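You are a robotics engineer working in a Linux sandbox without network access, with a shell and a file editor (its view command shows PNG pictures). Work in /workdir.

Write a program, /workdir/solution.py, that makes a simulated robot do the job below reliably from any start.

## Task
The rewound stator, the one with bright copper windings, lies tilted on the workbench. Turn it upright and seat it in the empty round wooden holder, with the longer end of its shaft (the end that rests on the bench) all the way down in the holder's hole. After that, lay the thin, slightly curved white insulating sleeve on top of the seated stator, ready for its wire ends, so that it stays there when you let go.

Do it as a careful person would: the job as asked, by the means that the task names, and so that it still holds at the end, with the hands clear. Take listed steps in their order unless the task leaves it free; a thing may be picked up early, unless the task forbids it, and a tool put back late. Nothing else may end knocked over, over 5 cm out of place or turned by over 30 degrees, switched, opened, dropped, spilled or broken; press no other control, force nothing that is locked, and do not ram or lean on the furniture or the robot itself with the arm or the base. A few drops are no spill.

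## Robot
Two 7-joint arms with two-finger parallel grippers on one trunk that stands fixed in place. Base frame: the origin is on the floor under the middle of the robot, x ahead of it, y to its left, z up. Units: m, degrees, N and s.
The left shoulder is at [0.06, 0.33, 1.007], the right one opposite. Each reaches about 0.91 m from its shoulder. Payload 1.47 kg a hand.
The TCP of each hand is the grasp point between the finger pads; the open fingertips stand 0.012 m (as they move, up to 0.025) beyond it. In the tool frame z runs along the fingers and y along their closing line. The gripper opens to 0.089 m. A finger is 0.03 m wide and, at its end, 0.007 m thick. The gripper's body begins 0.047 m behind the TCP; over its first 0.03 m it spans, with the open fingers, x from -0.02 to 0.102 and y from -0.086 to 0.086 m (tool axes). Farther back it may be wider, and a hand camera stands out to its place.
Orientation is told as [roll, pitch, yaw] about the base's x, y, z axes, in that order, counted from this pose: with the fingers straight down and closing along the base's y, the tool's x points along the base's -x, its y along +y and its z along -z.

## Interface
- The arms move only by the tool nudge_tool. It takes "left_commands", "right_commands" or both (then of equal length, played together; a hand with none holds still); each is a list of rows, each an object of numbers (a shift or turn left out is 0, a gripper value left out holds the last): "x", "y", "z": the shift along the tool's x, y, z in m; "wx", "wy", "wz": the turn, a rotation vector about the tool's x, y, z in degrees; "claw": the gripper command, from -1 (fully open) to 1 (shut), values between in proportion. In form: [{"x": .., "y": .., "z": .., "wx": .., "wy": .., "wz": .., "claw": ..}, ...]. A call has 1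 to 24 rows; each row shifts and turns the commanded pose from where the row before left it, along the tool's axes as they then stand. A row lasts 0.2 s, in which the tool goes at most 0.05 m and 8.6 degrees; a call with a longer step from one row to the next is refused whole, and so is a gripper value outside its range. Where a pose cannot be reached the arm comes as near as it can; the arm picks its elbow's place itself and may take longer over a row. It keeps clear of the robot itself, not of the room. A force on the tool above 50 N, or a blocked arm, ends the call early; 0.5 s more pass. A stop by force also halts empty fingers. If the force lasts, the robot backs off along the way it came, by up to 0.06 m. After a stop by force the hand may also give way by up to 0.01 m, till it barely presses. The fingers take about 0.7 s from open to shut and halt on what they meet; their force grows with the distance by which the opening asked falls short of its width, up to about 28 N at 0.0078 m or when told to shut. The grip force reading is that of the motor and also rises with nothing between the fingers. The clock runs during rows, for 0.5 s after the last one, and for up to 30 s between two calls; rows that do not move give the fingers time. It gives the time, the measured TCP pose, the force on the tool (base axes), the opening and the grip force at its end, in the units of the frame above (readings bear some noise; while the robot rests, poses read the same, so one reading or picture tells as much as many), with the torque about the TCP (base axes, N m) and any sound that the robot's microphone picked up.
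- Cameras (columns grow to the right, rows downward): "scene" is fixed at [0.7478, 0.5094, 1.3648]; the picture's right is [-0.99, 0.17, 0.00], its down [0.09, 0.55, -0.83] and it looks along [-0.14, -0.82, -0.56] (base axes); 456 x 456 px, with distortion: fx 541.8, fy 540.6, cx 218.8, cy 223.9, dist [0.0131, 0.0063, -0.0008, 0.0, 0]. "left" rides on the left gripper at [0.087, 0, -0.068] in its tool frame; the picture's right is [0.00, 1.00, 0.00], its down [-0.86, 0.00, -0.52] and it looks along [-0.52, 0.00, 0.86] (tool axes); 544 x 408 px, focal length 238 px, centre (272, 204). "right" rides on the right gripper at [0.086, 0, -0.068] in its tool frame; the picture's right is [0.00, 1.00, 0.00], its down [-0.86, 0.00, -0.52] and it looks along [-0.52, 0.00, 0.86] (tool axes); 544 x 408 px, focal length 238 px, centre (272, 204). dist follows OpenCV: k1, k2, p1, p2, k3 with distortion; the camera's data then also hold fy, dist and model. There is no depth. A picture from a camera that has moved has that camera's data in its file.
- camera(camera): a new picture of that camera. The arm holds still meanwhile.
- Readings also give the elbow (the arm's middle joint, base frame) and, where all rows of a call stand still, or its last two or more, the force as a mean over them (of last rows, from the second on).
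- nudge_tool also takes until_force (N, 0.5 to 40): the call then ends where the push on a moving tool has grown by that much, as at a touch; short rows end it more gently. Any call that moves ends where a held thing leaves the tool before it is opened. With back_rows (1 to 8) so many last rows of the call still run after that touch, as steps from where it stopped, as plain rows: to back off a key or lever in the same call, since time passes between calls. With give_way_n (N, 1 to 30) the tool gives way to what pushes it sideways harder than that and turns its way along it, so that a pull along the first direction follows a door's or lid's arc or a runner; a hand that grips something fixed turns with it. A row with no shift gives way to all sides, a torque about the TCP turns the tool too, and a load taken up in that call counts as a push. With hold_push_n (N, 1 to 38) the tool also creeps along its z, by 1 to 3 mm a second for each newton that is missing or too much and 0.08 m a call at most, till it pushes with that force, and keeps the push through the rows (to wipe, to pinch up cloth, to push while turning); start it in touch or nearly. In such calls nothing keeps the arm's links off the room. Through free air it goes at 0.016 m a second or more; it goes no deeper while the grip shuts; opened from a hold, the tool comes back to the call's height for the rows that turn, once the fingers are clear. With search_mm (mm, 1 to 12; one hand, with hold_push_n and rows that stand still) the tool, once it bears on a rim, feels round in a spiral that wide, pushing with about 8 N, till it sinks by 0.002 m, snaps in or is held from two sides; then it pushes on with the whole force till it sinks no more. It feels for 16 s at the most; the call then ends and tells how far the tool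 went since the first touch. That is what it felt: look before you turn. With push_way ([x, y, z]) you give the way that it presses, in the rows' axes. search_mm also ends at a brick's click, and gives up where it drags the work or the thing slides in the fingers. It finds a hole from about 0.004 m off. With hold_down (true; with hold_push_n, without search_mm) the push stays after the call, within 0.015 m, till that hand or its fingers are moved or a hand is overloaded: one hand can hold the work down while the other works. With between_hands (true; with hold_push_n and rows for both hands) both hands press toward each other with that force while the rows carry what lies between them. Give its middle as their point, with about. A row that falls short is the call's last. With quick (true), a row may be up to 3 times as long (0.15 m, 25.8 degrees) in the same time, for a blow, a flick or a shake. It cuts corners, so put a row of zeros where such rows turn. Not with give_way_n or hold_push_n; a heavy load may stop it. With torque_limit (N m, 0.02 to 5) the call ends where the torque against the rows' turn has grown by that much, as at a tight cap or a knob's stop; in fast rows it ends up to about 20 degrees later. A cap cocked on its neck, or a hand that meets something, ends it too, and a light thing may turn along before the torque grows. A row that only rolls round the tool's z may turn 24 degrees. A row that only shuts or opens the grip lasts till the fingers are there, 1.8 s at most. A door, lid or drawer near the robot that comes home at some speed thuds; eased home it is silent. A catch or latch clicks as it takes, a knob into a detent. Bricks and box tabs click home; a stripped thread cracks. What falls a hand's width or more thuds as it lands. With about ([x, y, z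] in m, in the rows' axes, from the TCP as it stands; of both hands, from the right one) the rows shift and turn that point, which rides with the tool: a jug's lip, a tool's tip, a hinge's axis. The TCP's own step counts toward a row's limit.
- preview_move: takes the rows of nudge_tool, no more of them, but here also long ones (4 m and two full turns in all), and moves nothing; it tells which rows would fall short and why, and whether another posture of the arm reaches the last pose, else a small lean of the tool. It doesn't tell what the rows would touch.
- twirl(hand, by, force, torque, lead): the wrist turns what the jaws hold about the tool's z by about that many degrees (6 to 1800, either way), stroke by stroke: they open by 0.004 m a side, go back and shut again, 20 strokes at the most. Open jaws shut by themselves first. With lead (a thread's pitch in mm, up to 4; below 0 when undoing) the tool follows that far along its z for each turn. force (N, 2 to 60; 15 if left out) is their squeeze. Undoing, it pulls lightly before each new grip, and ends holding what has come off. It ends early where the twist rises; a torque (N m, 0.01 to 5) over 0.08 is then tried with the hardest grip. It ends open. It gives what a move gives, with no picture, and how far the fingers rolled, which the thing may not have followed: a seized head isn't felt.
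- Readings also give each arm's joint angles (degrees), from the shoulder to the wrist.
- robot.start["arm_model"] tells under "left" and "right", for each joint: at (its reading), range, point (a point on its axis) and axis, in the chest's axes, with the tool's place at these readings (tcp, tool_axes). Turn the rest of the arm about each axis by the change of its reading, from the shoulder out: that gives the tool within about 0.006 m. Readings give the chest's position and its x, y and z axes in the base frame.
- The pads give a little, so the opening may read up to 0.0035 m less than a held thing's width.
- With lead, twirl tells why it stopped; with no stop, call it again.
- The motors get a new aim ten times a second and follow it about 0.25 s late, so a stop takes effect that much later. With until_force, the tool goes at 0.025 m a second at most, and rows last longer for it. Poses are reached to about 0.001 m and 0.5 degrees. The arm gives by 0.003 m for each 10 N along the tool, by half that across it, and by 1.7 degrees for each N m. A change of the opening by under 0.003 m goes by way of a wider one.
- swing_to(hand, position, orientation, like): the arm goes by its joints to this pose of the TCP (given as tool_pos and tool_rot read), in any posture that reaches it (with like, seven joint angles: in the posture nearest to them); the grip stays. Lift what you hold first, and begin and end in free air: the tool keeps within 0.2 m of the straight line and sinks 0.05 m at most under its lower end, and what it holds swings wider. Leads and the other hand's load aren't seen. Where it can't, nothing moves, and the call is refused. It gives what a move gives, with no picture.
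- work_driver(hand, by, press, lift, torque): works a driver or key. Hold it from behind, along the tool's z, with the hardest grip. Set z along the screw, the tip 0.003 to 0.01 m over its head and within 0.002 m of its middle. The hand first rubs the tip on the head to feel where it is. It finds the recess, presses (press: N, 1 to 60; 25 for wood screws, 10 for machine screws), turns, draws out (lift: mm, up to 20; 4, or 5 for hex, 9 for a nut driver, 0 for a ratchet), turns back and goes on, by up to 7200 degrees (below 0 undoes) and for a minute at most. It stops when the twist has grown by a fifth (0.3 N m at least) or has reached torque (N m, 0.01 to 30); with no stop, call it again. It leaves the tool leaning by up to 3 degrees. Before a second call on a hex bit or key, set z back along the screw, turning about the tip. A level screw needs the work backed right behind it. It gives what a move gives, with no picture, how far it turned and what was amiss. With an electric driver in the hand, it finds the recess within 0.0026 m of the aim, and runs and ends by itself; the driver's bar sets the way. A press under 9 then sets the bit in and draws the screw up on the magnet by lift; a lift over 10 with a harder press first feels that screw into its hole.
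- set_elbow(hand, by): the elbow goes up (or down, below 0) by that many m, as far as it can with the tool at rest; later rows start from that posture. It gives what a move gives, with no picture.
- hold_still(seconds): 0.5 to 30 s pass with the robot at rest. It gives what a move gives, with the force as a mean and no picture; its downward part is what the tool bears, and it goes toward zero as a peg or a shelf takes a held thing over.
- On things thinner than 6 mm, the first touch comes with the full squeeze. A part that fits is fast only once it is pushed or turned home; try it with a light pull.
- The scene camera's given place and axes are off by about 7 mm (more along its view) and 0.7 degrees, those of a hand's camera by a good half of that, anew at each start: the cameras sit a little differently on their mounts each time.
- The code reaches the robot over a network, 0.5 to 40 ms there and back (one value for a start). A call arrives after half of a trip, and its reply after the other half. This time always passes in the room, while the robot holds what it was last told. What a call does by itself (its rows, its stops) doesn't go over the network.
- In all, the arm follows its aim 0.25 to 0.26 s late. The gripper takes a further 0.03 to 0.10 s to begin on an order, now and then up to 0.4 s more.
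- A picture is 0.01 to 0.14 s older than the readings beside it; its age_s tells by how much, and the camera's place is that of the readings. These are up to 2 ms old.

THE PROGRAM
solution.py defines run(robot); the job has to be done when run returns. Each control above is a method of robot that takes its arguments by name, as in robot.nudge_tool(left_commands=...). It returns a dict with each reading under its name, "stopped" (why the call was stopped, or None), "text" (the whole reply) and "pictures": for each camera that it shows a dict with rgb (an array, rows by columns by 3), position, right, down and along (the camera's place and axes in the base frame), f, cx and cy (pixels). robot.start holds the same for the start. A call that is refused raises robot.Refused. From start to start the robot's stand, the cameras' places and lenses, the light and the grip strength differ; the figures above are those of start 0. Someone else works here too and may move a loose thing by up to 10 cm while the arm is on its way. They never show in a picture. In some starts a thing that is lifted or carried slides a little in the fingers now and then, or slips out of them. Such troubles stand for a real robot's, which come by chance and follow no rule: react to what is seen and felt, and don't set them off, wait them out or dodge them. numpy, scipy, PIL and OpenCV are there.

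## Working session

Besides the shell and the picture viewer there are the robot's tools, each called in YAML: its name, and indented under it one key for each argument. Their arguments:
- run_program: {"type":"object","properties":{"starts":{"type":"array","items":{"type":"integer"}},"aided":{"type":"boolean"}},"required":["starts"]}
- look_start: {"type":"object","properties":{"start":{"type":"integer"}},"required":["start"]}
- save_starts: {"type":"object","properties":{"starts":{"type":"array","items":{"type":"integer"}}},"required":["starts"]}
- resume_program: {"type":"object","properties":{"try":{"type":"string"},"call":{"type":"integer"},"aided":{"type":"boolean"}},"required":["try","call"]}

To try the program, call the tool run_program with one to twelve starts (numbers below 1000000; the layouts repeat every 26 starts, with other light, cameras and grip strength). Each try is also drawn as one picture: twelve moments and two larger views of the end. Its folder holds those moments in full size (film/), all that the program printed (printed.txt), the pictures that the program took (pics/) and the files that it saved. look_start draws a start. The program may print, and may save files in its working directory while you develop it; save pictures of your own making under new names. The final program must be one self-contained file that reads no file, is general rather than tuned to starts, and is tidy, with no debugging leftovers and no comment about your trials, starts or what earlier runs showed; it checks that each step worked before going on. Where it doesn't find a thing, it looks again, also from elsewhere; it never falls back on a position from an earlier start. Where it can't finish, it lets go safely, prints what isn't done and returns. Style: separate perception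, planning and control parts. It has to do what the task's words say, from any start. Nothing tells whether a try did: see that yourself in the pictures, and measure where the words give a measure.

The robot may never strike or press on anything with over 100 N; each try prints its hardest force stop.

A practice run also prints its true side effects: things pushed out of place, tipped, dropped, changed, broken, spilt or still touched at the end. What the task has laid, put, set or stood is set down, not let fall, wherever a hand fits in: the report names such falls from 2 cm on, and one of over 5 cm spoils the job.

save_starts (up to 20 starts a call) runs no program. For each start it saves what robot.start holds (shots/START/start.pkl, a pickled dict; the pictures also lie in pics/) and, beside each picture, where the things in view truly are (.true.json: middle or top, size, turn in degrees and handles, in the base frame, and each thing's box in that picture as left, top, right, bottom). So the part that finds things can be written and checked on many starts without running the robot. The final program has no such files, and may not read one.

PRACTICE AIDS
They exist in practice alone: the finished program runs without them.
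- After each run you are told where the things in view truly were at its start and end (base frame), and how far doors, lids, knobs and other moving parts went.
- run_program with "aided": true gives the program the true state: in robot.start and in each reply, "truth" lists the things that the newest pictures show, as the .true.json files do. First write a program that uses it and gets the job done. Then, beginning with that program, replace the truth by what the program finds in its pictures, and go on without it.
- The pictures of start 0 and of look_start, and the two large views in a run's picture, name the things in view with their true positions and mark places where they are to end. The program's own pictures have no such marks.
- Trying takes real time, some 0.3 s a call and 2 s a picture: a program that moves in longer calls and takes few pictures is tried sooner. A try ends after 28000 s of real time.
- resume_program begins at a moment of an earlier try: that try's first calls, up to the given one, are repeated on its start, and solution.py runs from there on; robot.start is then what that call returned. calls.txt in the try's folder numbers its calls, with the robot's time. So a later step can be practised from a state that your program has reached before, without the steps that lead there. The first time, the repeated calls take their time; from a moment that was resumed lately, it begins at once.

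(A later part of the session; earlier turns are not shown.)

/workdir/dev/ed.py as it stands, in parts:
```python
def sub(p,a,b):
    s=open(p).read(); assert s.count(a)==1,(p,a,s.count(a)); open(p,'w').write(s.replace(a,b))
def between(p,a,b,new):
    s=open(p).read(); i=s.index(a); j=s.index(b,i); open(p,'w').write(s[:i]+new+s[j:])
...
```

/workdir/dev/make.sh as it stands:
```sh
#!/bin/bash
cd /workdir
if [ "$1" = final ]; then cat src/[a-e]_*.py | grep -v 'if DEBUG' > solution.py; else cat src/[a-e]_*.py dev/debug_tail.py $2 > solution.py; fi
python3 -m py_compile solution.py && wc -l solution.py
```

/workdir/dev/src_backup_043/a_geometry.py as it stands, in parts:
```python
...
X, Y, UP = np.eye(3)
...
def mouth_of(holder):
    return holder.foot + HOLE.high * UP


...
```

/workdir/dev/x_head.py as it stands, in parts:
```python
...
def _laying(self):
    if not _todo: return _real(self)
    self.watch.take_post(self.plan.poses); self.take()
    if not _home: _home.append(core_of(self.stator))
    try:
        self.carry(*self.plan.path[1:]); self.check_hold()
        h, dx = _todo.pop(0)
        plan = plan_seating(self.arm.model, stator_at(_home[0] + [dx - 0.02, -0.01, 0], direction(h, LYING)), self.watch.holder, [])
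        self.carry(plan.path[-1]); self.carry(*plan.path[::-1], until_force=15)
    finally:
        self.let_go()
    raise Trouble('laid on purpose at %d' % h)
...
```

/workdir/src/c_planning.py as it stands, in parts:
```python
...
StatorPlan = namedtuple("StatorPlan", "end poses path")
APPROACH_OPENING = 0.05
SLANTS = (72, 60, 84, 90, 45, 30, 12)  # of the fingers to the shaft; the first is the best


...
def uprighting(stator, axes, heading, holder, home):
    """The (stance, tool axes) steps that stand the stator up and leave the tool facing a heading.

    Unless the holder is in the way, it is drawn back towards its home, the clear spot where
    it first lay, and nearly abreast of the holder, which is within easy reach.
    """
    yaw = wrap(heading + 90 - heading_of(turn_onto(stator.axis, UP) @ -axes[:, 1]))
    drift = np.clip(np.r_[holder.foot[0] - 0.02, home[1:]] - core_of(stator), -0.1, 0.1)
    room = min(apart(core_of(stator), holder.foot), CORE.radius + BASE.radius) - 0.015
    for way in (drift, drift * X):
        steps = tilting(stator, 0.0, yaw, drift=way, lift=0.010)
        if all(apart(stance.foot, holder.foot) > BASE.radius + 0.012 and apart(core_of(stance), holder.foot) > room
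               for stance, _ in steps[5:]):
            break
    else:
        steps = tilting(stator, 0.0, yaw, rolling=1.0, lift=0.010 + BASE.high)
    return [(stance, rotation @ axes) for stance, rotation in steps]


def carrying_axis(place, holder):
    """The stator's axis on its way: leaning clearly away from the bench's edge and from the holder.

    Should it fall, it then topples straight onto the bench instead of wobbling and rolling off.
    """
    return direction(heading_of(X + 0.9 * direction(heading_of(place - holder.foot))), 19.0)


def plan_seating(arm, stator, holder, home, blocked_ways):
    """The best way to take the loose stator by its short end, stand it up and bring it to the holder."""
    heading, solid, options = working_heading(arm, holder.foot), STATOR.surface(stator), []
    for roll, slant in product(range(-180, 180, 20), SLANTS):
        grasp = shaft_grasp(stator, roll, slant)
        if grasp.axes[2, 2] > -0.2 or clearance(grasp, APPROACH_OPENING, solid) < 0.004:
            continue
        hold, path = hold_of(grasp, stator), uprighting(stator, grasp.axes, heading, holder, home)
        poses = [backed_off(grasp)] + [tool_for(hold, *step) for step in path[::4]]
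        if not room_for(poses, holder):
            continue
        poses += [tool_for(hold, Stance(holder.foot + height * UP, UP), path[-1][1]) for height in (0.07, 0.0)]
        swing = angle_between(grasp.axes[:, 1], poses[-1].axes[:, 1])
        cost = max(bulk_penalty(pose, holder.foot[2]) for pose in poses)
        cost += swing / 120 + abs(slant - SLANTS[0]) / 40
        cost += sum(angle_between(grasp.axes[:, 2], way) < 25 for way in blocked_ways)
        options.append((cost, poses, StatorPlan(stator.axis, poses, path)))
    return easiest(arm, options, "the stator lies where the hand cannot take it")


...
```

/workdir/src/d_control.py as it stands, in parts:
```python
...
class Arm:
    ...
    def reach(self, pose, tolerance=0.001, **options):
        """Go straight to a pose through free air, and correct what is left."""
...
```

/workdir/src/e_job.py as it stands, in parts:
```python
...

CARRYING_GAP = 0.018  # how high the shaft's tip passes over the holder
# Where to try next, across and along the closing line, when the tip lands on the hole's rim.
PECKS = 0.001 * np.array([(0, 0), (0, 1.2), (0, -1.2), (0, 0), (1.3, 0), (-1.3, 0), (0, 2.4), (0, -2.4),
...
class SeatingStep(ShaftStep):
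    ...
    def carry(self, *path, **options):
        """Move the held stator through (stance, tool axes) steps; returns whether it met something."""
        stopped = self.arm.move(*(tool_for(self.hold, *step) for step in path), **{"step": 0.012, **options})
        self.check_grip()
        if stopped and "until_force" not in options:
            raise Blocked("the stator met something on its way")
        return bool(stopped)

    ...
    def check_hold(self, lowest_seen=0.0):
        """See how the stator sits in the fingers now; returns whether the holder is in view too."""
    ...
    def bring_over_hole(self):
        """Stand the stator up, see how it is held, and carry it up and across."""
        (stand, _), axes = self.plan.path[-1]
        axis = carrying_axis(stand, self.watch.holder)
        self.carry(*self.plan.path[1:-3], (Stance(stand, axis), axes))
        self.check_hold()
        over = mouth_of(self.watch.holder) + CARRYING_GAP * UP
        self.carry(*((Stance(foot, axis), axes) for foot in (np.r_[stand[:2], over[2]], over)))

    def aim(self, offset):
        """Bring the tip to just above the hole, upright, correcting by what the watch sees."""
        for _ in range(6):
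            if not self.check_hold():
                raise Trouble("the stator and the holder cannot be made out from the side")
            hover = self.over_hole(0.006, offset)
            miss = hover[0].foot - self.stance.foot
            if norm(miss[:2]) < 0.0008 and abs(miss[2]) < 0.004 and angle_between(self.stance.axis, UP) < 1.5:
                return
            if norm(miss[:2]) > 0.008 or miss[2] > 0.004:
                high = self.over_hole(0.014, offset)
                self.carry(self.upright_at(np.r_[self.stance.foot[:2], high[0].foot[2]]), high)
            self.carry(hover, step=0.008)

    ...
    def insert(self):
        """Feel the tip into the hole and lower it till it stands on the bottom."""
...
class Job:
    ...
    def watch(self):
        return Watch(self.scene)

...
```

```bash
cd /workdir; cat src/b_perception.py
```

```text
# ======================================================================================
# Perception: from pictures to the places of the bench, holder, stator and sleeve
# ======================================================================================

WORK_AREA = ((0.40, 1.05), (-0.65, 0.45))  # the x and y ranges that are searched

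# Colours as (log red/green, log green/blue, log brightness): usual value and spread.
MATERIALS = {"copper": ((0.60, 0.31, 4.4), (0.12, 0.11, 0.6)),
             "iron": ((0.16, 0.12, 4.5), (0.07, 0.08, 0.5)),
             "steel": ((0.18, 0.07, 4.5), (0.11, 0.10, 0.8)),
             "wood": ((0.23, 0.39, 5.05), (0.06, 0.08, 0.35)),
             "shade": ((0.40, 0.60, 3.5), (0.25, 0.40, 0.55))}

# Where a camera's own open fingers stand in its picture: right half, in focal lengths.
OWN_FINGER = np.array([[0, 0.66], [0.30, 0.66], [0.32, 0.11], [0.52, 0.11], [0.89, 0.48],
                       [1.15, 0.64], [1.15, 0.9], [0, 0.9]])
OWN_FINGER_MIDDLE = np.array([[0.48, 0.28], [0.56, 0.36], [0.76, 0.68], [0.60, 0.68]])


def colours(rgb, blur=1.0):
    red, green, blue = np.log(cv2.GaussianBlur(rgb.astype(np.float32), (0, 0), blur) + 6).transpose(2, 0, 1)
    return np.dstack([red - green, green - blue, (red + green + blue) / 3])


def mirrored_mask(picture, polygon):
    mask = np.zeros(picture["rgb"].shape[:2], np.uint8)
    for side in (-1, 1):
        corners = polygon * [side, 1] * picture["f"] + [picture["cx"], picture["cy"]]
        cv2.fillPoly(mask, [corners.astype(np.int32)], 1)
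    return mask


def sample(image, pixels):
    """The image's values at these pixels; zero outside it."""
    rows = pixels.reshape(-1, pixels.shape[-2], 2).astype(np.float32)
    values = [cv2.remap(image, rows[i:i + 30000], None, cv2.INTER_LINEAR) for i in range(0, len(rows), 30000)]
    return np.concatenate(values).reshape(pixels.shape[:-1] + image.shape[2:])


class Camera:
    """A hand camera's own errors: how it sits on its mount, and its colour cast."""

    def __init__(self, picture):
        self.mount = np.zeros(6)  # a shift and a turn, in the camera's axes
        grey = colours(picture["rgb"])[mirrored_mask(picture, OWN_FINGER_MIDDLE) > 0]
        self.cast = np.clip(np.median(grey, 0), -0.15, 0.15) * np.float32([1, 1, 0])


class View:
    """One picture of a hand camera, with the geometry and the maps derived from it."""

    def __init__(self, picture, camera):
        self.rgb, self.camera, self.focal = picture["rgb"], camera, picture["f"]
        self.centre = np.array([picture["cx"], picture["cy"]]) - 0.5
        self.free = 1 - mirrored_mask(picture, OWN_FINGER).astype(np.float32)
        axes = np.array([picture["right"], picture["down"], picture["along"]]).T
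        self.given = Pose(np.array(picture["position"]), Rotation.from_matrix(axes).as_matrix())
        self.apply_mount()

    def apply_mount(self):
        shift, twist = np.split(self.camera.mount, 2)
        self.place = self.given.place + self.given.axes @ shift
        self.axes = self.given.axes @ Rotation.from_rotvec(twist, degrees=True).as_matrix()

    def project(self, points):
        local = (points - self.place) @ self.axes
        return self.centre + self.focal * local[..., :2] / np.maximum(local[..., 2:], 1e-3)

    def rays(self, pixels):
        return np.c_[(pixels - self.centre) / self.focal, np.ones(len(pixels))] @ self.axes.T

    @cached_property
    def likeness(self):
        """For each material, how much each pixel looks like it (0 to 1)."""
        colour = colours(self.rgb) - self.camera.cast
        maps = {name: np.exp(-0.5 * norm((colour - usual) / spread) ** 2).astype(np.float32)
                for name, (usual, spread) in MATERIALS.items()}
        detail = colour[..., 2] - cv2.GaussianBlur(colour[..., 2], (0, 0), 2.5)
        roughness = cv2.GaussianBlur(detail ** 2, (0, 0), 2.5)
        maps["copper"] *= roughness / (roughness + 0.04 ** 2)
        maps["not wood"] = 1 - maps["wood"]
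        return maps

    @cached_property
    def logs(self):
        """Two channels from logarithms: green, and one that is high only on the brightest white things."""
        image = np.log(cv2.GaussianBlur(self.rgb.astype(np.float32), (0, 0), 0.6) + 20)
        white = image.min(2) - 0.7 * np.ptp(image, axis=2)
        white = np.clip(1 + (white - np.float32(np.percentile(white, 99.5))) / 0.9, 0, 1)
        return {"white": 0.75 * white ** 2, "green": image[..., 1].copy()}

    @cached_property
    def gradients(self):
        """The slopes of lightness and of two colour differences, along columns and rows."""
        mix = np.float32([[0.3, 0.5, 0.2], [1.0, -1.0, 0.0], [0.3, 0.3, -0.6]])
        image = cv2.GaussianBlur(self.rgb.astype(np.float32) @ mix.T, (0, 0), 0.6)
        return [cv2.Scharr(image, -1, dx, 1 - dx, scale=1 / 32) for dx in (1, 0)]

    @cached_property
    def keypoints(self):
        sift = cv2.SIFT_create(2000, contrastThreshold=0.015, enable_precise_upscale=True)
        grey = cv2.cvtColor(self.rgb, cv2.COLOR_RGB2GRAY)
        found, looks = sift.detectAndCompute(grey, self.free.astype(np.uint8))
        if not found:
            return np.zeros((0, 2)), np.zeros((0, 128), np.float32)
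        small = np.array([k.size < 9 for k in found])
        return np.array([k.pt for k in found])[small], np.sqrt(looks / looks.sum(1, keepdims=True))[small]


# ---- Calibration and the bench ----

def epipolar_gaps(a, b, in_a, in_b):
    """By how many pixels the rays of matched points miss each other."""
    ray_a, ray_b, baseline = a.rays(in_a), b.rays(in_b), b.place - a.place
    line_a, line_b = np.cross(baseline, ray_b), np.cross(baseline, ray_a)
    scale = np.hypot(norm(line_a @ a.axes[:, :2]), norm(line_b @ b.axes[:, :2]))
    return a.focal * np.sum(ray_a * line_a, -1) / (scale + 1e-12)


def match_views(views):
    """(view, view, pixels, pixels) for each pair of views that share keypoints."""
    pairs = []
    for a, b in combinations(views, 2):
        (in_a, looks_a), (in_b, looks_b) = a.keypoints, b.keypoints
        if min(len(in_a), len(in_b)) < 2 or norm(a.place - b.place) < 0.03:
            continue
        normals = unit(np.cross(b.place - a.place, a.rays(in_a)))
        possible = np.abs(normals @ b.rays(in_b).T) * b.focal < 15
        distances = np.where(possible, 2 - 2 * looks_a @ looks_b.T, 2.0)
        best, second = np.partition(distances, 1, axis=1)[:, :2].T
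        in_b = in_b[distances.argmin(1)]
        good = (best < 0.55 * second) & (best < 0.25)
        if good.sum() >= 10:
            pairs.append((a, b, in_a[good], in_b[good]))
    return pairs


def calibrate(views):
    """Find each camera's mount error from matched points, and return those points."""
    pairs = match_views(views)
    if not pairs:
        raise Trouble("the pictures share nothing to calibrate the cameras on")
    cameras = list(dict.fromkeys(view.camera for view in views))
    usual = np.repeat([0.004, 0.4], 3)

    def residuals(errors):
        for camera, error in zip(cameras, errors.reshape(-1, 6)):
            camera.mount = error * usual
        for view in views:
            view.apply_mount()
        return np.concatenate([epipolar_gaps(*pair) for pair in pairs] + [0.3 * errors])

    errors = np.concatenate([camera.mount / usual for camera in cameras])
    for tolerance in (3.0, 1.0, 0.4):
        errors = least_squares(residuals, errors, loss="cauchy", f_scale=tolerance, ftol=1e-5).x
    residuals(errors)
    return np.concatenate([triangulate(*pair) for pair in pairs])


def triangulate(a, b, in_a, in_b):
    ray_a, ray_b = a.rays(in_a), b.rays(in_b)
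    across = np.cross(ray_a, ray_b)
    reach = np.sum(np.cross(b.place - a.place, ray_b) * across, -1) / (norm(across) ** 2 + 1e-12)
    good = (np.abs(epipolar_gaps(a, b, in_a, in_b)) < 0.6) & (norm(across) > 0.15) & (reach > 0)
    return (a.place + reach[:, None] * ray_a)[good]


def bench_level(points):
    """The height at which most of the points in the work area lie."""
    (x0, x1), (y0, y1) = WORK_AREA
    heights = points[np.all((points > [x0, y0, 0.4]) & (points < [x1, y1, 1.0]), 1), 2]
    if len(heights) < 30:
        raise Trouble("no bench is in view")
    near = np.abs(heights[:, None] - heights) < 0.003
    return np.median(heights[near[near.sum(1).argmax()]])


# ---- Turned parts: a coarse search by colour, then a fit of the outline ----

def grid(xs, ys, height):
    return np.stack(np.broadcast_arrays(xs[None, :], ys[:, None], height), -1)


def peaks(field, count, gap):
    """The indices of the highest values that lie some cells apart."""
    field, found = field.copy(), []
    for _ in range(count):
        row, column = np.unravel_index(field.argmax(), field.shape)
        found.append((row, column))
        field[max(row - gap, 0):row + gap + 1, max(column - gap, 0):column + gap + 1] = -np.inf
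    return found


def likely_places(views, material, height, count=5):
    """Places at this height around which all views show much of a material."""
    places = grid(*(np.arange(low, high, 0.005) for low, high in WORK_AREA), height)
    seen = np.array([sample(view.free, view.project(places)) for view in views])
    like = np.array([sample(view.likeness[material], view.project(places)) for view in views])
    field = cv2.GaussianBlur((seen * like).sum(0) / (seen.sum(0) + 0.5), (0, 0), 4)
    return np.array([places[index] for index in peaks(field, count, 10)])


def colour_match(part, stances, views):
    """How well the views show the part's colours at each of many stances (0 to 1)."""
    like, seen = np.zeros((2, len(part.patches), len(stances.foot)))
    for view in views:
        axes = frame(stances.axis, view.place - stances.foot)
        eye = (view.place - stances.foot)[:, None] @ axes
        for i, (material, points) in enumerate(part.patches):
            pixels = view.project(stances.foot[:, None] + points @ axes.transpose(0, 2, 1))
            weight = sample(view.free, pixels) * ~part.hides(points, eye)
            like[i] += np.sum(weight * sample(view.likeness[material], pixels), 1)
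            seen[i] += np.sum(weight, 1)
    return np.exp(np.log(like / (seen + 1) + 0.01).mean(0))


def best_by_colour(part, stances, views):
    scores = colour_match(part, stances, views)
    best = scores.argmax()
    return Stance(stances.foot[best], stances.axis[best]), scores[best]


EDGE_STEP = 0.25
EDGE_OFFSETS = np.arange(-16, 16.1, EDGE_STEP)  # pixels across an outline


def edge_profiles(part, heights, stance_of, values, steps, view):
    """The edge strength across each outline point, and how each value shifts that point."""
    def pixels(points, at):
        foot, axis = stance_of(at)
        return view.project(foot + points @ frame(axis, view.place - foot).T)

    foot, axis = stance_of(values)
    eye = (view.place - foot) @ frame(axis, view.place - foot)
    points, tangents = part.outline(eye, 2 * norm(eye) / view.focal)
    at = pixels(points, values)
    along = unit(pixels(points + 1e-4 * tangents, values) - at)
    across = along[:, ::-1] * [1, -1]
    shifts = [np.sum((pixels(points, values + 0.1 * step) - at) * across, 1) * 10 for step in np.diag(steps)]
    lines = at[:, None] + EDGE_OFFSETS[:, None] * across[:, None]
    slopes = np.stack([sample(image, lines) for image in view.gradients], -1)
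    strong, skew = (norm(np.einsum("pocd,pd->poc", slopes, way)) for way in (across, along))
    strength = np.maximum(strong - 0.5 * skew, 0)
    strength /= cv2.dilate(strength, np.ones((1, 13))) + 3.0
    seen = (sample(view.free, at) > 0.5) & (points[:, 2] >= heights[0]) & (points[:, 2] <= heights[1])
    return strength[seen], np.array(shifts).T[seen]


def climb(score, count, tries=1200):
    """The values, each of about unit size, that score best, by a narrowing random search."""
    chance, best = np.random.default_rng(0), np.zeros(count)
    for width in 0.5 ** np.arange(6):
        values = best + width * chance.normal(size=(tries, count))
        scores = score(values)
        best = values[scores.argmax()]
    return best, scores.max()


def fit_outline(part, stance_of, spread, views, heights=(-1.0, 1.0)):
    """Lay the part's outline on the views' edges; returns the stance and its support (0 to 1).

    stance_of maps a few values, zero at the first guess, to a stance; spread tells how
    far off each may be. Only the outline between the given heights of the part is used.
    """
    def support_of(tries):
        columns = np.rint((tries @ shifts.T - EDGE_OFFSETS[0]) / EDGE_STEP).astype(int)
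        return profiles[np.arange(len(profiles)), np.clip(columns, 0, len(EDGE_OFFSETS) - 1)].mean(1)

    values = np.zeros(len(spread))
    for steps in np.outer([1.0, 0.35, 0.12], spread):
        found = [edge_profiles(part, heights, stance_of, values, steps, view) for view in views]
        profiles, shifts = (np.concatenate(arrays) for arrays in zip(*found))
        if len(profiles) < 30:
            return stance_of(values), 0.0
        best, support = climb(support_of, len(spread))
        values = values + best * steps
    return stance_of(values), support


def best_of(fits):
    return max(fits, key=lambda fit: fit[1])


def nearby(places, reach, step):
    offsets = np.arange(-reach, reach + step / 2, step)
    return (places[:, None] + grid(offsets, offsets, 0.0).reshape(-1, 3)).reshape(-1, 3)


def find_holder(views, level):
    """The empty holder's stance, or None."""
    feet = nearby(likely_places(views, "wood", level + BASE.high, 8), 0.024, 0.003) - BASE.high * UP
    guess, score = best_by_colour(HOLDER, Stance(feet, np.tile(UP, (len(feet), 1))), views)
    if DEBUG: print('holder', round(score, 2), end=' ')
    return refit_holder(guess, views) if score > 0.3 else None


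def refit_holder(guess, views):
    """The holder's stance close to a guess, or None; one view cannot tell its height."""
    spread = [0.003, 0.003, 0.002 * (len(views) > 1)]
    stance, support = fit_outline(HOLDER, lambda v: Stance(guess.foot + v, UP), spread, views)
    if DEBUG: print('holderfit', round(support, 2), end=' ')
    return stance if support > 0.5 else None


def find_upright(views, level):
    """The stance of the stator if it stands upright, taken to be at the height of its seat, or None."""
    places = likely_places(views, "copper", level + HOLE.low + WINDINGS.high, 3)
    feet = nearby(places, 0.042, 0.003) - WINDINGS.high * UP
    guess, score = best_by_colour(STATOR, Stance(feet, np.tile(UP, (len(feet), 1))), views)
    stance, support = fit_outline(STATOR, lambda v: Stance(guess.foot + v, UP), [0.002, 0.002, 0.0], views)
    if DEBUG: print('seated', round(score, 2), round(support, 2), end=' ')
    return stance if score > 0.3 and support > 0.35 else None


def holder_shows_under(stator, side_view):
    """Whether the holder's outline shows right beneath the upright stator."""
    foot = holder_under(stator).foot
    seen, support = fit_outline(FILLED_HOLDER, lambda v: Stance(foot + v, UP), [0.002, 0.002, 0.0], [side_view])
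    if DEBUG: print('under', round(support, 2), round(1000 * norm(seen.foot - foot), 1), end=' ')
    return support > 0.43 and norm(seen.foot - foot) < 0.012


def gap_under(seated, side_view):
    """How far the upright stator stands above the height of its seat, as seen from the side."""
    fits = [fit_outline(STATOR, lambda v: Stance(seated.foot + gap * UP + v, UP), [0.0005, 0.0005, 0.003],
                        [side_view], (CORE.low - 0.002, SHAFT.high)) for gap in np.arange(0, 0.04, 0.008)]
    stance, _ = best_of(fits)
    if DEBUG: print('gap', round((stance.foot[2] - seated.foot[2]) * 1000, 1), [round(float(s), 2) for f, s in fits], end=' ')
    return stance.foot[2] - seated.foot[2]


def tilted_stances(places, level, tilts, props):
    """Stators with their cores over these places, at these tilts, on the bench or on props."""
    feet, axes = [], []
    for tilt, prop in product(tilts, props):
        cores = places * [1, 1, 0] + (level + prop + core_height(tilt)) * UP
        for axis in direction(np.arange(0, 360, 15 if tilt > 5 else 360), tilt):
            feet.append(cores - CORE_MIDDLE * axis)
            axes.append(np.tile(axis, (len(places), 1)))
    return Stance(np.concatenate(feet), np.concatenate(axes))


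def fit_loose(guess, views, propped=False):
    """Fit the loose stator near a guess; returns the stance and a score of outline and colours."""
    def stance_of(v):
        axis = direction(heading_of(guess.axis) + v[3], tilt_of(guess) + v[4])
        return stator_at(core_of(guess) + v[:3], axis)

    depth = (0.004 if propped else 0.002) * (len(views) > 1)
    stance, support = fit_outline(STATOR, stance_of, [0.003, 0.003, depth, 5.0, 4.0 * propped], views)
    colour = colour_match(STATOR, Stance(stance.foot[None], stance.axis[None]), views)[0]
    return stance, support + 0.4 * colour - 0.05 * propped


def fit_resting(views, level, places, tilts, props=(0.0,)):
    """The best (stance, score) of the stator over these places, at about these tilts and props."""
    guess, _ = best_by_colour(STATOR, tilted_stances(places, level, tilts, props), views)
    places = nearby(core_of(guess)[None], 0.004, 0.004)
    guess, colour = best_by_colour(STATOR, tilted_stances(places, level, tilts, props), views)
    return fit_loose(guess, views, propped=len(props) > 1) if colour > 0.1 else (guess, 0.0)


def right_way_round(stance, score, views):
    """The fitted stance or its reverse, which differs from it only by the extra length of the long end."""
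    tilt = min((LYING, ON_RIM, UPSIDE_DOWN), key=lambda resting: abs(180 - tilt_of(stance) - resting))
    reverse = stator_at(core_of(stance), direction(heading_of(-stance.axis), tilt))
    fits = []
    for (foot, axis), score in ((stance, score), fit_loose(reverse, views, propped=True)):
        _, long_end = fit_outline(STATOR, lambda v: Stance(foot + v, axis), [0.0005] * 3, views, (0.0, 0.022))
        fits.append((Stance(foot, axis), score + 0.3 * max(0.3, long_end)))
    if DEBUG: print('way', [(round(tilt_of(s)), round(100 * f)) for s, f in fits], end=' ')
    return best_of(fits)[0]


def find_stator(views, level):
    """The stance of the stator resting on the bench in any way, or on something low, or None."""
    places = likely_places(views, "copper", level + 0.05, 3)
    fits = [fit_resting(views, level, nearby(places, 0.04, 0.004), [ON_TIP], [prop]) for prop in PROPS[:2]]
    places = nearby(places, 0.032, 0.008)
    fits += [fit_resting(views, level, places, [tilt]) for tilt in (LYING, ON_RIM, UPSIDE_DOWN)]
    places = nearby(core_of(best_of(fits)[0])[None], 0.016, 0.008)
    fits += [fit_resting(views, level, places, tilts, PROPS) for tilts in ((12, 24), (35, 45, 56), (68, 80))]
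    if DEBUG: print('fits', [(round(tilt_of(s)), round(100 * f)) for s, f in fits], end=' ')
    stance, score = best_of(fits)
    return right_way_round(stance, score, views) if score > 0.52 else None


def still_there(stator, view):
    """Whether a view shows the stator where it is thought to be."""
    seen, score = fit_loose(stator, [view])
    shift = norm(seen.foot - stator.foot + GRIP_HEIGHT * (seen.axis - stator.axis))
    if DEBUG: print('still', round(score, 2), round(shift * 1000, 1), end=' ')
    return score > 0.45 and shift < 0.005


def find_held(guess, tool, view, lowest=0.0):
    """The held stator's stance, or None. It can only slide and swing between the pads.

    Below the height lowest, the shaft is taken to be out of sight. The core's two rims
    look alike, so fits whose colours are clearly wrong are left out.
    """
    def moved(stance, pivot, slide, shift, swing):
        axis = turn(tool.axes[:, 1], swing) @ stance.axis
        side = np.cross(tool.axes[:, 1], stance.axis)
        return Stance(stance.foot + (pivot - slide) * stance.axis + shift * side - pivot * axis, axis)

    fits = []
    for slide, swing in product((-0.007, 0.0, 0.007, 0.014), (-7, 0, 7)):
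        start = moved(guess, GRIP_HEIGHT, slide, 0.0, swing)
        fits.append(fit_outline(STATOR, lambda v: moved(start, CORE_MIDDLE, *v), [0.002, 0.002, 2.0],
                                [view], (lowest, COLLAR.high - 0.003)))
    colour = colour_match(STATOR, Stance(*np.stack([stance for stance, _ in fits], 1)), [view])
    fits = [fit for fit, match in zip(fits, colour) if match >= 0.5 * colour.max()]
    stance, support = best_of(fits)
    if DEBUG: print('held', round(support, 2), round(max([0]+[f[1] for f in fits if norm(f[0].foot - stance.foot) > 0.004]), 2), end=' ')
    return stance if support > 0.3 else None


# ---- Thin things: the sleeve and the wire ends ----

def ridge(views, channel, points, side):
    """By how much a channel is brighter at these points than on both sides of them.

    A point that only one of several views shows counts for less, as its height is unknown.
    """
    total = seen = 0
    for view in views:
        pixels = view.project(points + np.multiply.outer([0, 1, -1], side + 0 * points))
        middle, left, right = sample(view.logs[channel], pixels)
        free = sample(view.free, pixels[1:]).min(0) > 0.99
        total, seen = total + free * np.clip(middle - np.maximum(left, right), 0, 1), seen + free
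    return total / (np.maximum(seen, min(2, len(views))) + 0.3)


def sleeve_match(sleeves, views):
    """How clearly each sleeve shows as a white line of the right length."""
    points, left = sleeve_line(sleeves, np.r_[np.linspace(-0.92, 0.92, 12), -1.17, 1.17])
    line = np.sqrt(ridge(views, "white", points, 2.2 * SLEEVE_RADIUS * left))
    body, beyond = line[..., :-2], line[..., -2:]
    return body.mean(-1) - 0.5 * body.std(-1) - 0.25 * beyond.mean(-1)


def fit_sleeve(views, height, slope, area):
    """The best (sleeve, score) in an area, with its middle at about this height and this slope."""
    places = grid(*(np.arange(low, high, 0.002) for low, high in area), height)
    sides = 2.2 * SLEEVE_RADIUS * direction([0, 60, 120])
    thin = np.max([ridge(views, "white", places, side) for side in sides], 0)
    places = places.reshape(-1, 3)[np.argsort(thin, None)[-1000:]]
    headings, bows = (range(0, 360, 9), (-1, -0.4, 0.4, 1)) if slope else (range(0, 180, 9), (-1, 1))
    guesses = []
    for heading, bow in product(headings, bows):
        sleeves = Sleeve(places, heading, slope, bow * SLEEVE_BOW)
        scores = sleeve_match(sleeves, views)
        guesses.append((sleeves._replace(middle=places[scores.argmax()]), scores.max()))
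    guess, _ = best_of(guesses)

    def varied(v):
        middle = guess.middle + v[..., :3] * [0.002, 0.002, 0.001 * (len(views) > 1)]
        bow, hook = guess.bow + 0.0015 * v[..., 4], 0.002 * v[..., 5]
        return Sleeve(middle, guess.heading + 4 * v[..., 3], slope, bow, hook)

    values, score = climb(lambda v: sleeve_match(varied(v), views), 6)
    return varied(values), score


def find_sleeve(views, level):
    """The sleeve where it rests on the bench or on something low, or None."""
    flat = level + SLEEVE_RADIUS
    fits = [fit_sleeve(views, flat + height, slope, WORK_AREA) for height, slope in SLEEVE_RESTS]
    if DEBUG: print('sleeve', [round(float(s), 2) for f, s in fits], end=' ')
    sleeve, score = best_of(fits)
    return sleeve if score > 0.48 else None


def find_sleeve_near(views, place, reach, slope=0.0):
    """The sleeve at about the height of a place and within reach of it, or None."""
    sleeve, score = fit_sleeve(views, place[2], slope, place[:2, None] + [-reach, reach])
    if DEBUG: print('sleeve', round(score, 2), end=' ')
    return sleeve if score > 0.39 else None


def wire_evidence(view, stator):
    """For each whole degree of heading round the upright stator, how much a wire shows there."""
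    outward, steps = direction(np.arange(360)), np.arange(-14, 15)
    radii = WIRE_RADIUS + np.arange(-0.006, 0.0061, 0.0004)
    points = stator.foot + WIRE_HEIGHT * UP + radii[:, None, None] * outward
    line = np.minimum(ridge([view], "green", points, 0.002 * outward), 0.25)
    runs = np.array([[np.roll(line, (round(slope * k), k), (0, 1)) for k in steps]
                     for slope in (-0.3, -0.15, 0, 0.15, 0.3)])
    return np.maximum(runs.mean(1) - runs.std(1), 0).max((0, 1)) ** 2 + 1e-6
```

```bash
cd /workdir; cp -r src dev/src_backup_049; cat > dev/e11.py <<'EOF'
import sys; sys.path.insert(0,'dev')
from ed import *
sub(C, '''    Unless the holder is in the way, it is drawn back towards its home, the clear spot where
    it first lay, and nearly abreast of the holder, which is within easy reach.
''', '''    Unless the holder is in the way, it is stood a little behind its home, the clear spot where
    it first lay: there it is far enough from the bench's front edge to topple safely.
''')
sub(C, "np.r_[holder.foot[0] - 0.02, home[1:]]", "np.r_[min(home[0], holder.foot[0]) + 0.028, home[1:]]")
between(C, "def carrying_axis(", "def plan_seating(", '''def carrying_way(stand, holder):
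    """The places that the stator's tip passes on its way to the hole, keeping back from the bench's edge."""
    over = mouth_of(holder) + CARRYING_GAP * UP
    return [np.r_[stand[:2], over[2]], np.r_[max(stand[0], over[0]), over[1:]], over]


''')
sub(C, "APPROACH_OPENING = 0.05\n", "APPROACH_OPENING = 0.05\nCARRYING_GAP = 0.018  # how high the shaft's tip passes over the holder\n")
sub(J, "CARRYING_GAP = 0.018  # how high the shaft's tip passes over the holder\n", "")
between(J, "        (stand, _), axes = self.plan.path[-1]\n        axis = carrying_axis", "    def aim(self", '''        self.carry(*self.plan.path[1:])
        self.check_hold()
        self.carry(*map(self.upright_at, carrying_way(self.plan.path[-1][0].foot, self.watch.holder)))

''')
EOF
cat dev/ed.py; python3 dev/e11.py; grep -n "carrying_way" -A6 src/c_planning.py; grep -n "def bring_over_hole" -A10 src/e_job.py; dev/make.sh
```

```text
def sub(p,a,b):
    s=open(p).read(); assert s.count(a)==1,(p,a,s.count(a)); open(p,'w').write(s.replace(a,b))
def between(p,a,b,new):
    s=open(p).read(); i=s.index(a); j=s.index(b,i); open(p,'w').write(s[:i]+new+s[j:])
G,P,C,D,J=['/workdir/src/'+n for n in ('a_geometry.py','b_perception.py','c_planning.py','d_control.py','e_job.py')]
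245:def carrying_way(stand, holder):
246-    """The places that the stator's tip passes on its way to the hole, keeping back from the bench's edge."""
247-    over = mouth_of(holder) + CARRYING_GAP * UP
248-    return [np.r_[stand[:2], over[2]], np.r_[max(stand[0], over[0]), over[1:]], over]
249-
250-
251-def plan_seating(arm, stator, holder, home, blocked_ways):
245:    def bring_over_hole(self):
246-        """Stand the stator up, see how it is held, and carry it up and across."""
247-        self.carry(*self.plan.path[1:])
248-        self.check_hold()
249-        self.carry(*map(self.upright_at, carrying_way(self.plan.path[-1][0].foot, self.watch.holder)))
250-
251-    def aim(self, offset):
252-        """Bring the tip to just above the hole, upright, correcting by what the watch sees."""
253-        for _ in range(6):
254-            if not self.check_hold():
255-                raise Trouble("the stator and the holder cannot be made out from the side")
1744 solution.py
```

run_program:
  starts: [128,129,130,131,132,133,134,135]

```text
start 128: the program ran to its end; ended at 255 s after 147 calls; force stops 0; side effects: none; picture: runs/050_start128/film.png
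truly, at the start (base frame, m): rewound stator middle [0.718, -0.234, 0.799], turned 98.0 degrees; right stator holder hole top [0.725, -0.11, 0.766], turned -90.0 degrees; curved glass sleeve middle [0.689, -0.001, 0.762]; paper press lever middle [0.756, 0.15, 0.813], turned to -0.0 degrees (shut 0.0, open 31.0); slot paper middle [0.712, 0.151, 0.76], turned -2.0 degrees; taped mixer shell middle [0.73, 0.301, 0.805], turned -90.0 degrees; slot paper middle [0.741, 0.058, 0.76], turned -122.0 degrees; slot paper press middle [0.791, 0.157, 0.793], turned -90.0 degrees
truly, at the end (base frame, m): rewound stator middle [0.724, -0.112, 0.827], turned 116.0 degrees; right stator holder hole top [0.724, -0.111, 0.766], turned -90.0 degrees; curved glass sleeve middle [0.73, -0.133, 0.855]; taped mixer shell middle [0.73, 0.301, 0.805], turned -90.0 degrees; green screwdriver middle [0.739, -0.378, 0.768], turned 43.0 degrees; right stator wire end middle [0.692, -0.099, 0.859]; combination pliers middle [0.738, -0.425, 0.768], turned -98.0 degrees; combination pliers handle middle [0.751, -0.451, 0.768], turned to -0.0 degrees (shut -1.0, open 28.0); paper press lever middle [0.756, 0.15, 0.813], turned to -0.0 degrees (shut 0.0, open 31.0); red wire stripper middle [0.759, 0.22, 0.765], turned -142.0 degrees; red screwdriver middle [0.822, -0.398, 0.773], turned 55.0 degrees; slot paper middle [0.712, 0.151, 0.76], turned -2.0 degrees
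truly, parts that move: paper press lever turns from 0 (shut) to 31 (open) degrees: -0 at the start, -0 to -0 on the way, -0 at the end; combination pliers handle turns from -1 (shut) to 28 (open) degrees: -0 at the start, -0 to -0 on the way, -0 at the end; red wire stripper handle turns from 10 (shut) to -14 (open) degrees: 0 at the start, 0 to 0 on the way, 0 at the end; grey motor shaft turns from 0 (shut) to 360 (open) degrees: 0.1 at the start, 0.1 to 0.1 on the way, 0.1 at the end; cream motor shaft turns from 0 (shut) to 360 (open) degrees: -0 at the start, -0 to -0 on the way, -0 at the end; green long-nose pliers handle turns from 2 (shut) to -22 (open) degrees: -0 at the start, -0 to -0 on the way, -0 at the end; fan stand spindle turns from 0 (shut) to 360 (open) degrees: -0 at the start, -0 to -0 on the way, -0 at the end; speed switch stem turns from 0 (shut) to 135 (open) degrees: 0 at the start, 0 to 0 on the way, 0 at the end
Done: the stator is seated and the sleeve lies on top of it.

start 129: the program ran to its end; ended at 244 s after 145 calls; force stops 0; side effects: none; picture: runs/050_start129/film.png
truly, at the start (base frame, m): rewound stator middle [0.718, -0.234, 0.799], turned 98.0 degrees; right stator holder hole top [0.725, -0.11, 0.766], turned -90.0 degrees; curved glass sleeve middle [0.689, -0.001, 0.762]
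truly, at the end (base frame, m): rewound stator middle [0.725, -0.11, 0.827], turned 116.0 degrees; right stator holder hole top [0.725, -0.11, 0.766], turned -90.0 degrees; curved glass sleeve middle [0.73, -0.137, 0.856]; taped mixer shell middle [0.73, 0.301, 0.805], turned -90.0 degrees; green screwdriver middle [0.739, -0.378, 0.768], turned 43.0 degrees; combination pliers middle [0.738, -0.425, 0.768], turned -98.0 degrees; combination pliers handle middle [0.751, -0.451, 0.768], turned to -0.0 degrees (shut -1.0, open 28.0); paper press lever middle [0.756, 0.15, 0.813], turned to -0.0 degrees (shut 0.0, open 31.0); red wire stripper middle [0.759, 0.22, 0.765], turned -142.0 degrees; red screwdriver middle [0.822, -0.398, 0.773], turned 55.0 degrees; slot paper middle [0.712, 0.151, 0.76], turned -2.0 degrees
truly, parts that move: combination pliers handle turns from -1 (shut) to 28 (open) degrees: -0 at the start, -0 to -0 on the way, -0 at the end; paper press lever turns from 0 (shut) to 31 (open) degrees: -0 at the start, -0 to -0 on the way, -0 at the end; grey motor shaft turns from 0 (shut) to 360 (open) degrees: 0.1 at the start, 0.1 to 0.1 on the way, 0.1 at the end; red wire stripper handle turns from 10 (shut) to -14 (open) degrees: 0 at the start, 0 to 0 on the way, 0 at the end; fan stand spindle turns from 0 (shut) to 360 (open) degrees: -0 at the start, -0 to -0 on the way, -0 at the end; speed switch stem turns from 0 (shut) to 135 (open) degrees: 0 at the start, 0 to 0 on the way, 0 at the end
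Done: the stator is seated and the sleeve lies on top of it.

start 130: the program ran to its end; ended at 257 s after 155 calls; force stops 0; side effects: none; picture: runs/050_start130/film.png
truly, at the start (base frame, m): rewound stator middle [0.768, -0.284, 0.799], turned 98.0 degrees; right stator holder hole top [0.775, -0.16, 0.766], turned -90.0 degrees; curved glass sleeve middle [0.739, -0.051, 0.762]
truly, at the end (base frame, m): rewound stator middle [0.777, -0.16, 0.827], turned 115.0 degrees; right stator holder hole top [0.775, -0.16, 0.766], turned -90.0 degrees; curved glass sleeve middle [0.778, -0.185, 0.855]; right stator wire end middle [0.745, -0.146, 0.859]; taped mixer shell middle [0.78, 0.251, 0.805], turned -90.0 degrees; green screwdriver middle [0.789, -0.428, 0.768], turned 43.0 degrees; combination pliers middle [0.788, -0.475, 0.768], turned -98.0 degrees
truly, parts that move: paper press lever turns from 0 (shut) to 31 (open) degrees: -0 at the start, -0 to -0 on the way, -0 at the end; red wire stripper handle turns from 10 (shut) to -14 (open) degrees: 0 at the start, 0 to 0 on the way, 0 at the end; cream motor shaft turns from 0 (shut) to 360 (open) degrees: -0 at the start, -0 to -0 on the way, -0 at the end; grey motor shaft turns from 0 (shut) to 360 (open) degrees: 0.1 at the start, 0.1 to 0.1 on the way, 0.1 at the end; fan stand spindle turns from 0 (shut) to 360 (open) degrees: -0 at the start, -0 to -0 on the way, -0 at the end; green long-nose pliers handle turns from 2 (shut) to -22 (open) degrees: -0 at the start, -0 to -0 on the way, -0 at the end; combination pliers handle turns from -1 (shut) to 28 (open) degrees: -0 at the start, -0 to -0 on the way, -0 at the end; speed switch stem turns from 0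 (shut) to 135 (open) degrees: 0 at the start, 0 to 0 on the way, 0 at the end
Done: the stator is seated and the sleeve lies on top of it.

start 131: the program ran to its end; ended at 250 s after 143 calls; force stops 0; side effects: none; picture: runs/050_start131/film.png
truly, at the start (base frame, m): rewound stator middle [0.768, -0.234, 0.799], turned 98.0 degrees; right stator holder hole top [0.775, -0.11, 0.766], turned -90.0 degrees; curved glass sleeve middle [0.739, -0.001, 0.762]
truly, at the end (base frame, m): rewound stator middle [0.777, -0.11, 0.827], turned 115.0 degrees; right stator holder hole top [0.775, -0.11, 0.766], turned -90.0 degrees; curved glass sleeve middle [0.777, -0.136, 0.855]; taped mixer shell middle [0.78, 0.301, 0.805], turned -90.0 degrees; green screwdriver middle [0.789, -0.378, 0.768], turned 43.0 degrees; combination pliers middle [0.788, -0.425, 0.768], turned -98.0 degrees; combination pliers handle middle [0.801, -0.451, 0.768], turned to -0.0 degrees (shut -1.0, open 28.0)
truly, parts that move: combination pliers handle turns from -1 (shut) to 28 (open) degrees: -0 at the start, -0 to -0 on the way, -0 at the end; paper press lever turns from 0 (shut) to 31 (open) degrees: -0 at the start, -0 to -0 on the way, -0 at the end; red wire stripper handle turns from 10 (shut) to -14 (open) degrees: 0 at the start, 0 to 0 on the way, 0 at the end; grey motor shaft turns from 0 (shut) to 360 (open) degrees: 0.1 at the start, 0.1 to 0.1 on the way, 0.1 at the end; green long-nose pliers handle turns from 2 (shut) to -22 (open) degrees: -0 at the start, -0 to -0 on the way, -0 at the end; fan stand spindle turns from 0 (shut) to 360 (open) degrees: -0 at the start, -0 to -0 on the way, -0 at the end; speed switch stem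 turns from 0 (shut) to 135 (open) degrees: 0 at the start, 0 to 0 on the way, 0 at the end
Done: the stator is seated and the sleeve lies on top of it.

start 132: the program ran to its end; ended at 246 s after 142 calls; force stops 0; side effects: none; picture: runs/050_start132/film.png
truly, at the start (base frame, m): rewound stator middle [0.718, -0.234, 0.799], turned 98.0 degrees; right stator holder hole top [0.725, -0.11, 0.766], turned -90.0 degrees; curved glass sleeve middle [0.689, -0.001, 0.762]
truly, at the end (base frame, m): rewound stator middle [0.725, -0.108, 0.827], turned 116.0 degrees; right stator holder hole top [0.725, -0.11, 0.766], turned -90.0 degrees; curved glass sleeve middle [0.738, -0.135, 0.855]; green screwdriver middle [0.739, -0.378, 0.768], turned 43.0 degrees; combination pliers middle [0.738, -0.425, 0.768], turned -98.0 degrees; combination pliers handle middle [0.751, -0.451, 0.768], turned to -0.0 degrees (shut -1.0, open 28.0); paper press lever middle [0.756, 0.15, 0.813], turned to -0.0 degrees (shut 0.0, open 31.0); red screwdriver middle [0.822, -0.398, 0.773], turned 55.0 degrees; red wire stripper middle [0.759, 0.22, 0.765], turned -142.0 degrees; slot paper middle [0.712, 0.151, 0.76], turned -2.0 degrees
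truly, parts that move: combination pliers handle turns from -1 (shut) to 28 (open) degrees: -0 at the start, -0 to -0 on the way, -0 at the end; paper press lever turns from 0 (shut) to 31 (open) degrees: -0 at the start, -0 to -0 on the way, -0 at the end; grey motor shaft turns from 0 (shut) to 360 (open) degrees: 0.1 at the start, 0.1 to 0.1 on the way, 0.1 at the end; red wire stripper handle turns from 10 (shut) to -14 (open) degrees: 0 at the start, 0 to 0 on the way, 0 at the end; fan stand spindle turns from 0 (shut) to 360 (open) degrees: -0 at the start, -0 to -0 on the way, -0 at the end; speed switch stem turns from 0 (shut) to 135 (open) degrees: 0 at the start, 0 to 0 on the way, 0 at the end
Done: the stator is seated and the sleeve lies on top of it.

start 133: the program ran to its end; ended at 246 s after 147 calls; force stops 0; side effects: none; picture: runs/050_start133/film.png
truly, at the start (base frame, m): rewound stator middle [0.768, -0.284, 0.799], turned 98.0 degrees; right stator holder hole top [0.775, -0.16, 0.766], turned -90.0 degrees; curved glass sleeve middle [0.739, -0.051, 0.762]
truly, at the end (base frame, m): rewound stator middle [0.775, -0.159, 0.827], turned 111.0 degrees; right stator holder hole top [0.775, -0.16, 0.766], turned -90.0 degrees; curved glass sleeve middle [0.777, -0.187, 0.855]; taped mixer shell middle [0.78, 0.251, 0.805], turned -90.0 degrees; green screwdriver middle [0.789, -0.428, 0.768], turned 43.0 degrees; combination pliers middle [0.788, -0.475, 0.768], turned -98.0 degrees
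truly, parts that move: paper press lever turns from 0 (shut) to 31 (open) degrees: -0 at the start, -0 to -0 on the way, -0 at the end; red wire stripper handle turns from 10 (shut) to -14 (open) degrees: 0 at the start, 0 to 0 on the way, 0 at the end; cream motor shaft turns from 0 (shut) to 360 (open) degrees: -0 at the start, -0 to -0 on the way, -0 at the end; grey motor shaft turns from 0 (shut) to 360 (open) degrees: 0.1 at the start, 0.1 to 0.1 on the way, 0.1 at the end; fan stand spindle turns from 0 (shut) to 360 (open) degrees: -0 at the start, -0 to -0 on the way, -0 at the end; combination pliers handle turns from -1 (shut) to 28 (open) degrees: -0 at the start, -0 to -0 on the way, -0 at the end; speed switch stem turns from 0 (shut) to 135 (open) degrees: 0 at the start, 0 to 0 on the way, 0 at the end; green long-nose pliers handle turns from 2 (shut) to -22 (open) degrees: -0 at the start, -0 to -0 on the way, -0 at the end
Done: the stator is seated and the sleeve lies on top of it.

start 134: the program ran to its end; ended at 247 s after 146 calls; force stops 0; side effects: none; picture: runs/050_start134/film.png
truly, at the start (base frame, m): rewound stator middle [0.768, -0.234, 0.799], turned 98.0 degrees; right stator holder hole top [0.775, -0.11, 0.766], turned -90.0 degrees; curved glass sleeve middle [0.739, -0.001, 0.762]
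truly, at the end (base frame, m): rewound stator middle [0.775, -0.11, 0.827], turned 113.0 degrees; right stator holder hole top [0.775, -0.11, 0.766], turned -90.0 degrees; curved glass sleeve middle [0.789, -0.134, 0.854]; taped mixer shell middle [0.78, 0.301, 0.805], turned -90.0 degrees; green screwdriver middle [0.789, -0.378, 0.768], turned 43.0 degrees; combination pliers middle [0.788, -0.425, 0.768], turned -98.0 degrees; combination pliers handle middle [0.801, -0.451, 0.768], turned to -0.0 degrees (shut -1.0, open 28.0)
truly, parts that move: combination pliers handle turns from -1 (shut) to 28 (open) degrees: -0 at the start, -0 to -0 on the way, -0 at the end; paper press lever turns from 0 (shut) to 31 (open) degrees: -0 at the start, -0 to -0 on the way, -0 at the end; red wire stripper handle turns from 10 (shut) to -14 (open) degrees: 0 at the start, 0 to 0 on the way, 0 at the end; grey motor shaft turns from 0 (shut) to 360 (open) degrees: 0.1 at the start, 0.1 to 0.1 on the way, 0.1 at the end; green long-nose pliers handle turns from 2 (shut) to -22 (open) degrees: -0 at the start, -0 to -0 on the way, -0 at the end; fan stand spindle turns from 0 (shut) to 360 (open) degrees: -0 at the start, -0 to -0 on the way, -0 at the end; speed switch stem turns from 0 (shut) to 135 (open) degrees: 0 at the start, 0 to 0 on the way, 0 at the end
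Done: the stator is seated and the sleeve lies on top of it.

start 135: the program ran to its end; ended at 245 s after 143 calls; force stops 0; side effects: none; picture: runs/050_start135/film.png
truly, at the start (base frame, m): rewound stator middle [0.718, -0.234, 0.799], turned 98.0 degrees; right stator holder hole top [0.725, -0.11, 0.766], turned -90.0 degrees; curved glass sleeve middle [0.689, 0.0, 0.762]; left stator wire end middle [0.735, -0.257, 0.836]; green screwdriver middle [0.739, -0.378, 0.768], turned 43.0 degrees; paper press lever middle [0.756, 0.15, 0.813], turned to -0.0 degrees (shut 0.0, open 31.0); slot paper middle [0.712, 0.151, 0.76], turned -2.0 degrees; combination pliers middle [0.738, -0.425, 0.768], turned -98.0 degrees; taped mixer shell middle [0.73, 0.301, 0.805], turned -90.0 degrees; combination pliers handle middle [0.751, -0.45, 0.768], turned to -0.0 degrees (shut -1.0, open 28.0); rusty screw middle [0.756, 0.116, 0.762], turned -30.0 degrees; slot paper middle [0.741, 0.058, 0.76], turned -122.0 degrees; slot paper press middle [0.791, 0.158, 0.793], turned -90.0 degrees; red wire stripper middle [0.759, 0.22, 0.765], turned -142.0 degrees; red screwdriver middle [0.823, -0.398, 0.773], turned 55.0 degrees; slot paper middle [0.772, 0.094, 0.76], turned -102.0 degrees
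truly, at the end (base frame, m): rewound stator middle [0.724, -0.111, 0.827], turned 115.0 degrees; right stator holder hole top [0.725, -0.111, 0.766], turned -90.0 degrees; curved glass sleeve middle [0.731, -0.141, 0.856]; taped mixer shell middle [0.73, 0.301, 0.805], turned -90.0 degrees; green screwdriver middle [0.739, -0.378, 0.768], turned 43.0 degrees; right stator wire end middle [0.692, -0.098, 0.859]; combination pliers middle [0.738, -0.425, 0.768], turned -98.0 degrees; combination pliers handle middle [0.751, -0.45, 0.768], turned to -0.0 degrees (shut -1.0, open 28.0); paper press lever middle [0.756, 0.15, 0.813], turned to -0.0 degrees (shut 0.0, open 31.0); red screwdriver middle [0.823, -0.398, 0.773], turned 55.0 degrees; red wire stripper middle [0.759, 0.22, 0.765], turned -142.0 degrees; slot paper middle [0.712, 0.151, 0.76], turned -2.0 degrees
truly, parts that move: paper press lever turns from 0 (shut) to 31 (open) degrees: -0 at the start, -0 to -0 on the way, -0 at the end; combination pliers handle turns from -1 (shut) to 28 (open) degrees: -0 at the start, -0 to -0 on the way, -0 at the end; red wire stripper handle turns from 10 (shut) to -14 (open) degrees: 0 at the start, 0 to 0 on the way, 0 at the end; grey motor shaft turns from 0 (shut) to 360 (open) degrees: 0.1 at the start, 0.1 to 0.1 on the way, 0.1 at the end; fan stand spindle turns from 0 (shut) to 360 (open) degrees: -0 at the start, -0 to -0 on the way, -0 at the end; speed switch stem turns from 0 (shut) to 135 (open) degrees: 0 at the start, 0 to 0 on the way, 0 at the end
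Done: the stator is seated and the sleeve lies on top of it.
```

View /workdir/runs/050_start130/film.png

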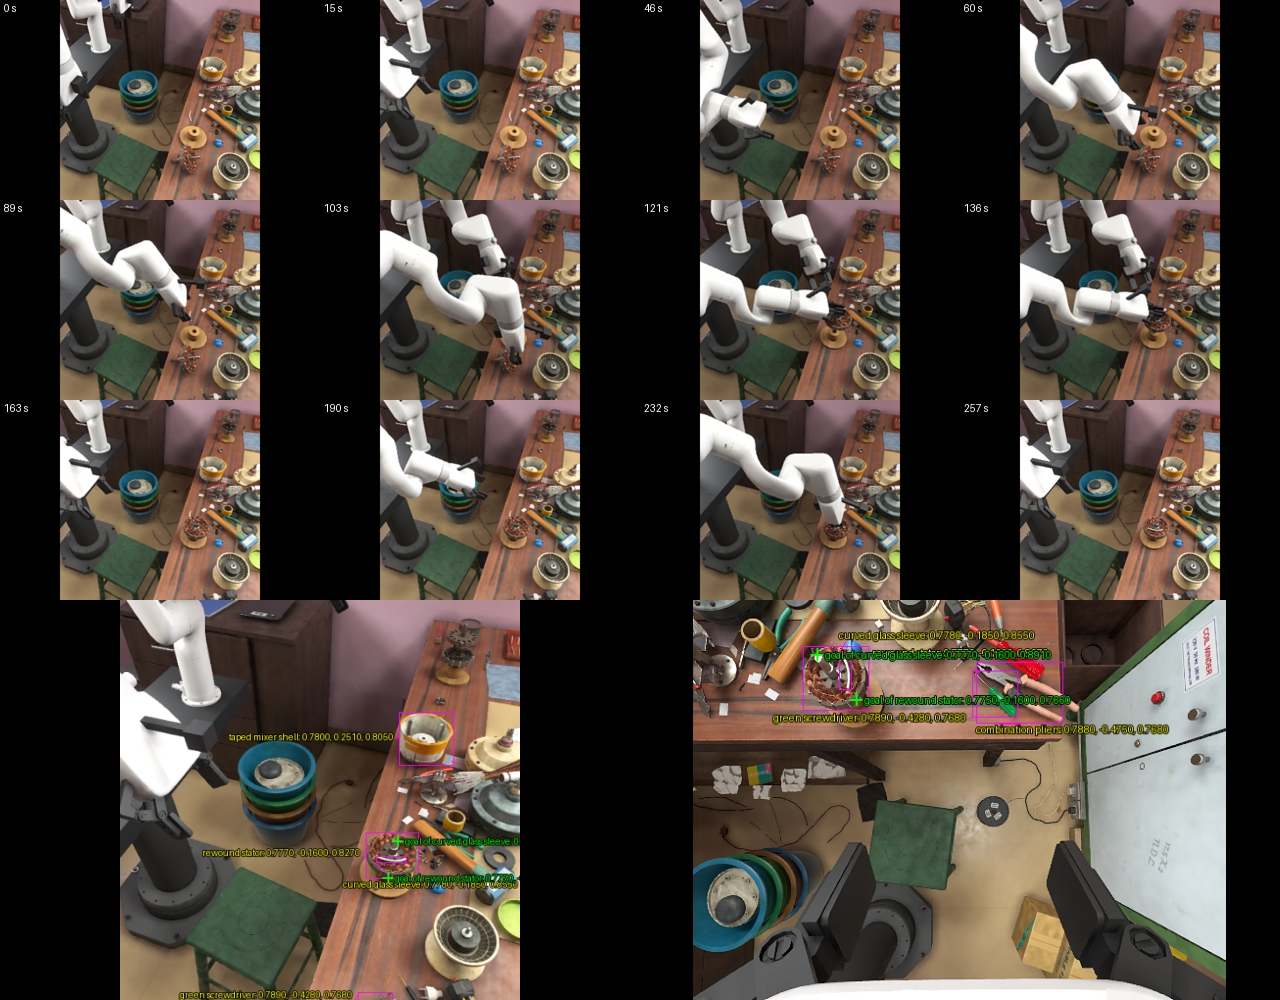

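```bash
cd /workdir; cat dev/o.sh; dev/o.sh runs/050_start130 | cut -c1-220 | sed -n 1,200p
```

```text
#!/bin/bash
# notes only
sed -E 's/# [0-9]+ [0-9.]+ (nudge|swing) [lr] [0-9]+ \[[^]]*\] \[[^]]*\] w [0-9.-]+ Fz [0-9.-]+ *//; s/camera //; s/the force on the tool changed by.*/force/' /workdir/runs/$1/out.txt | grep -v '^ *$'sed: can't read /workdir/runs/runs/050_start130/out.txt: No such file or directory
```

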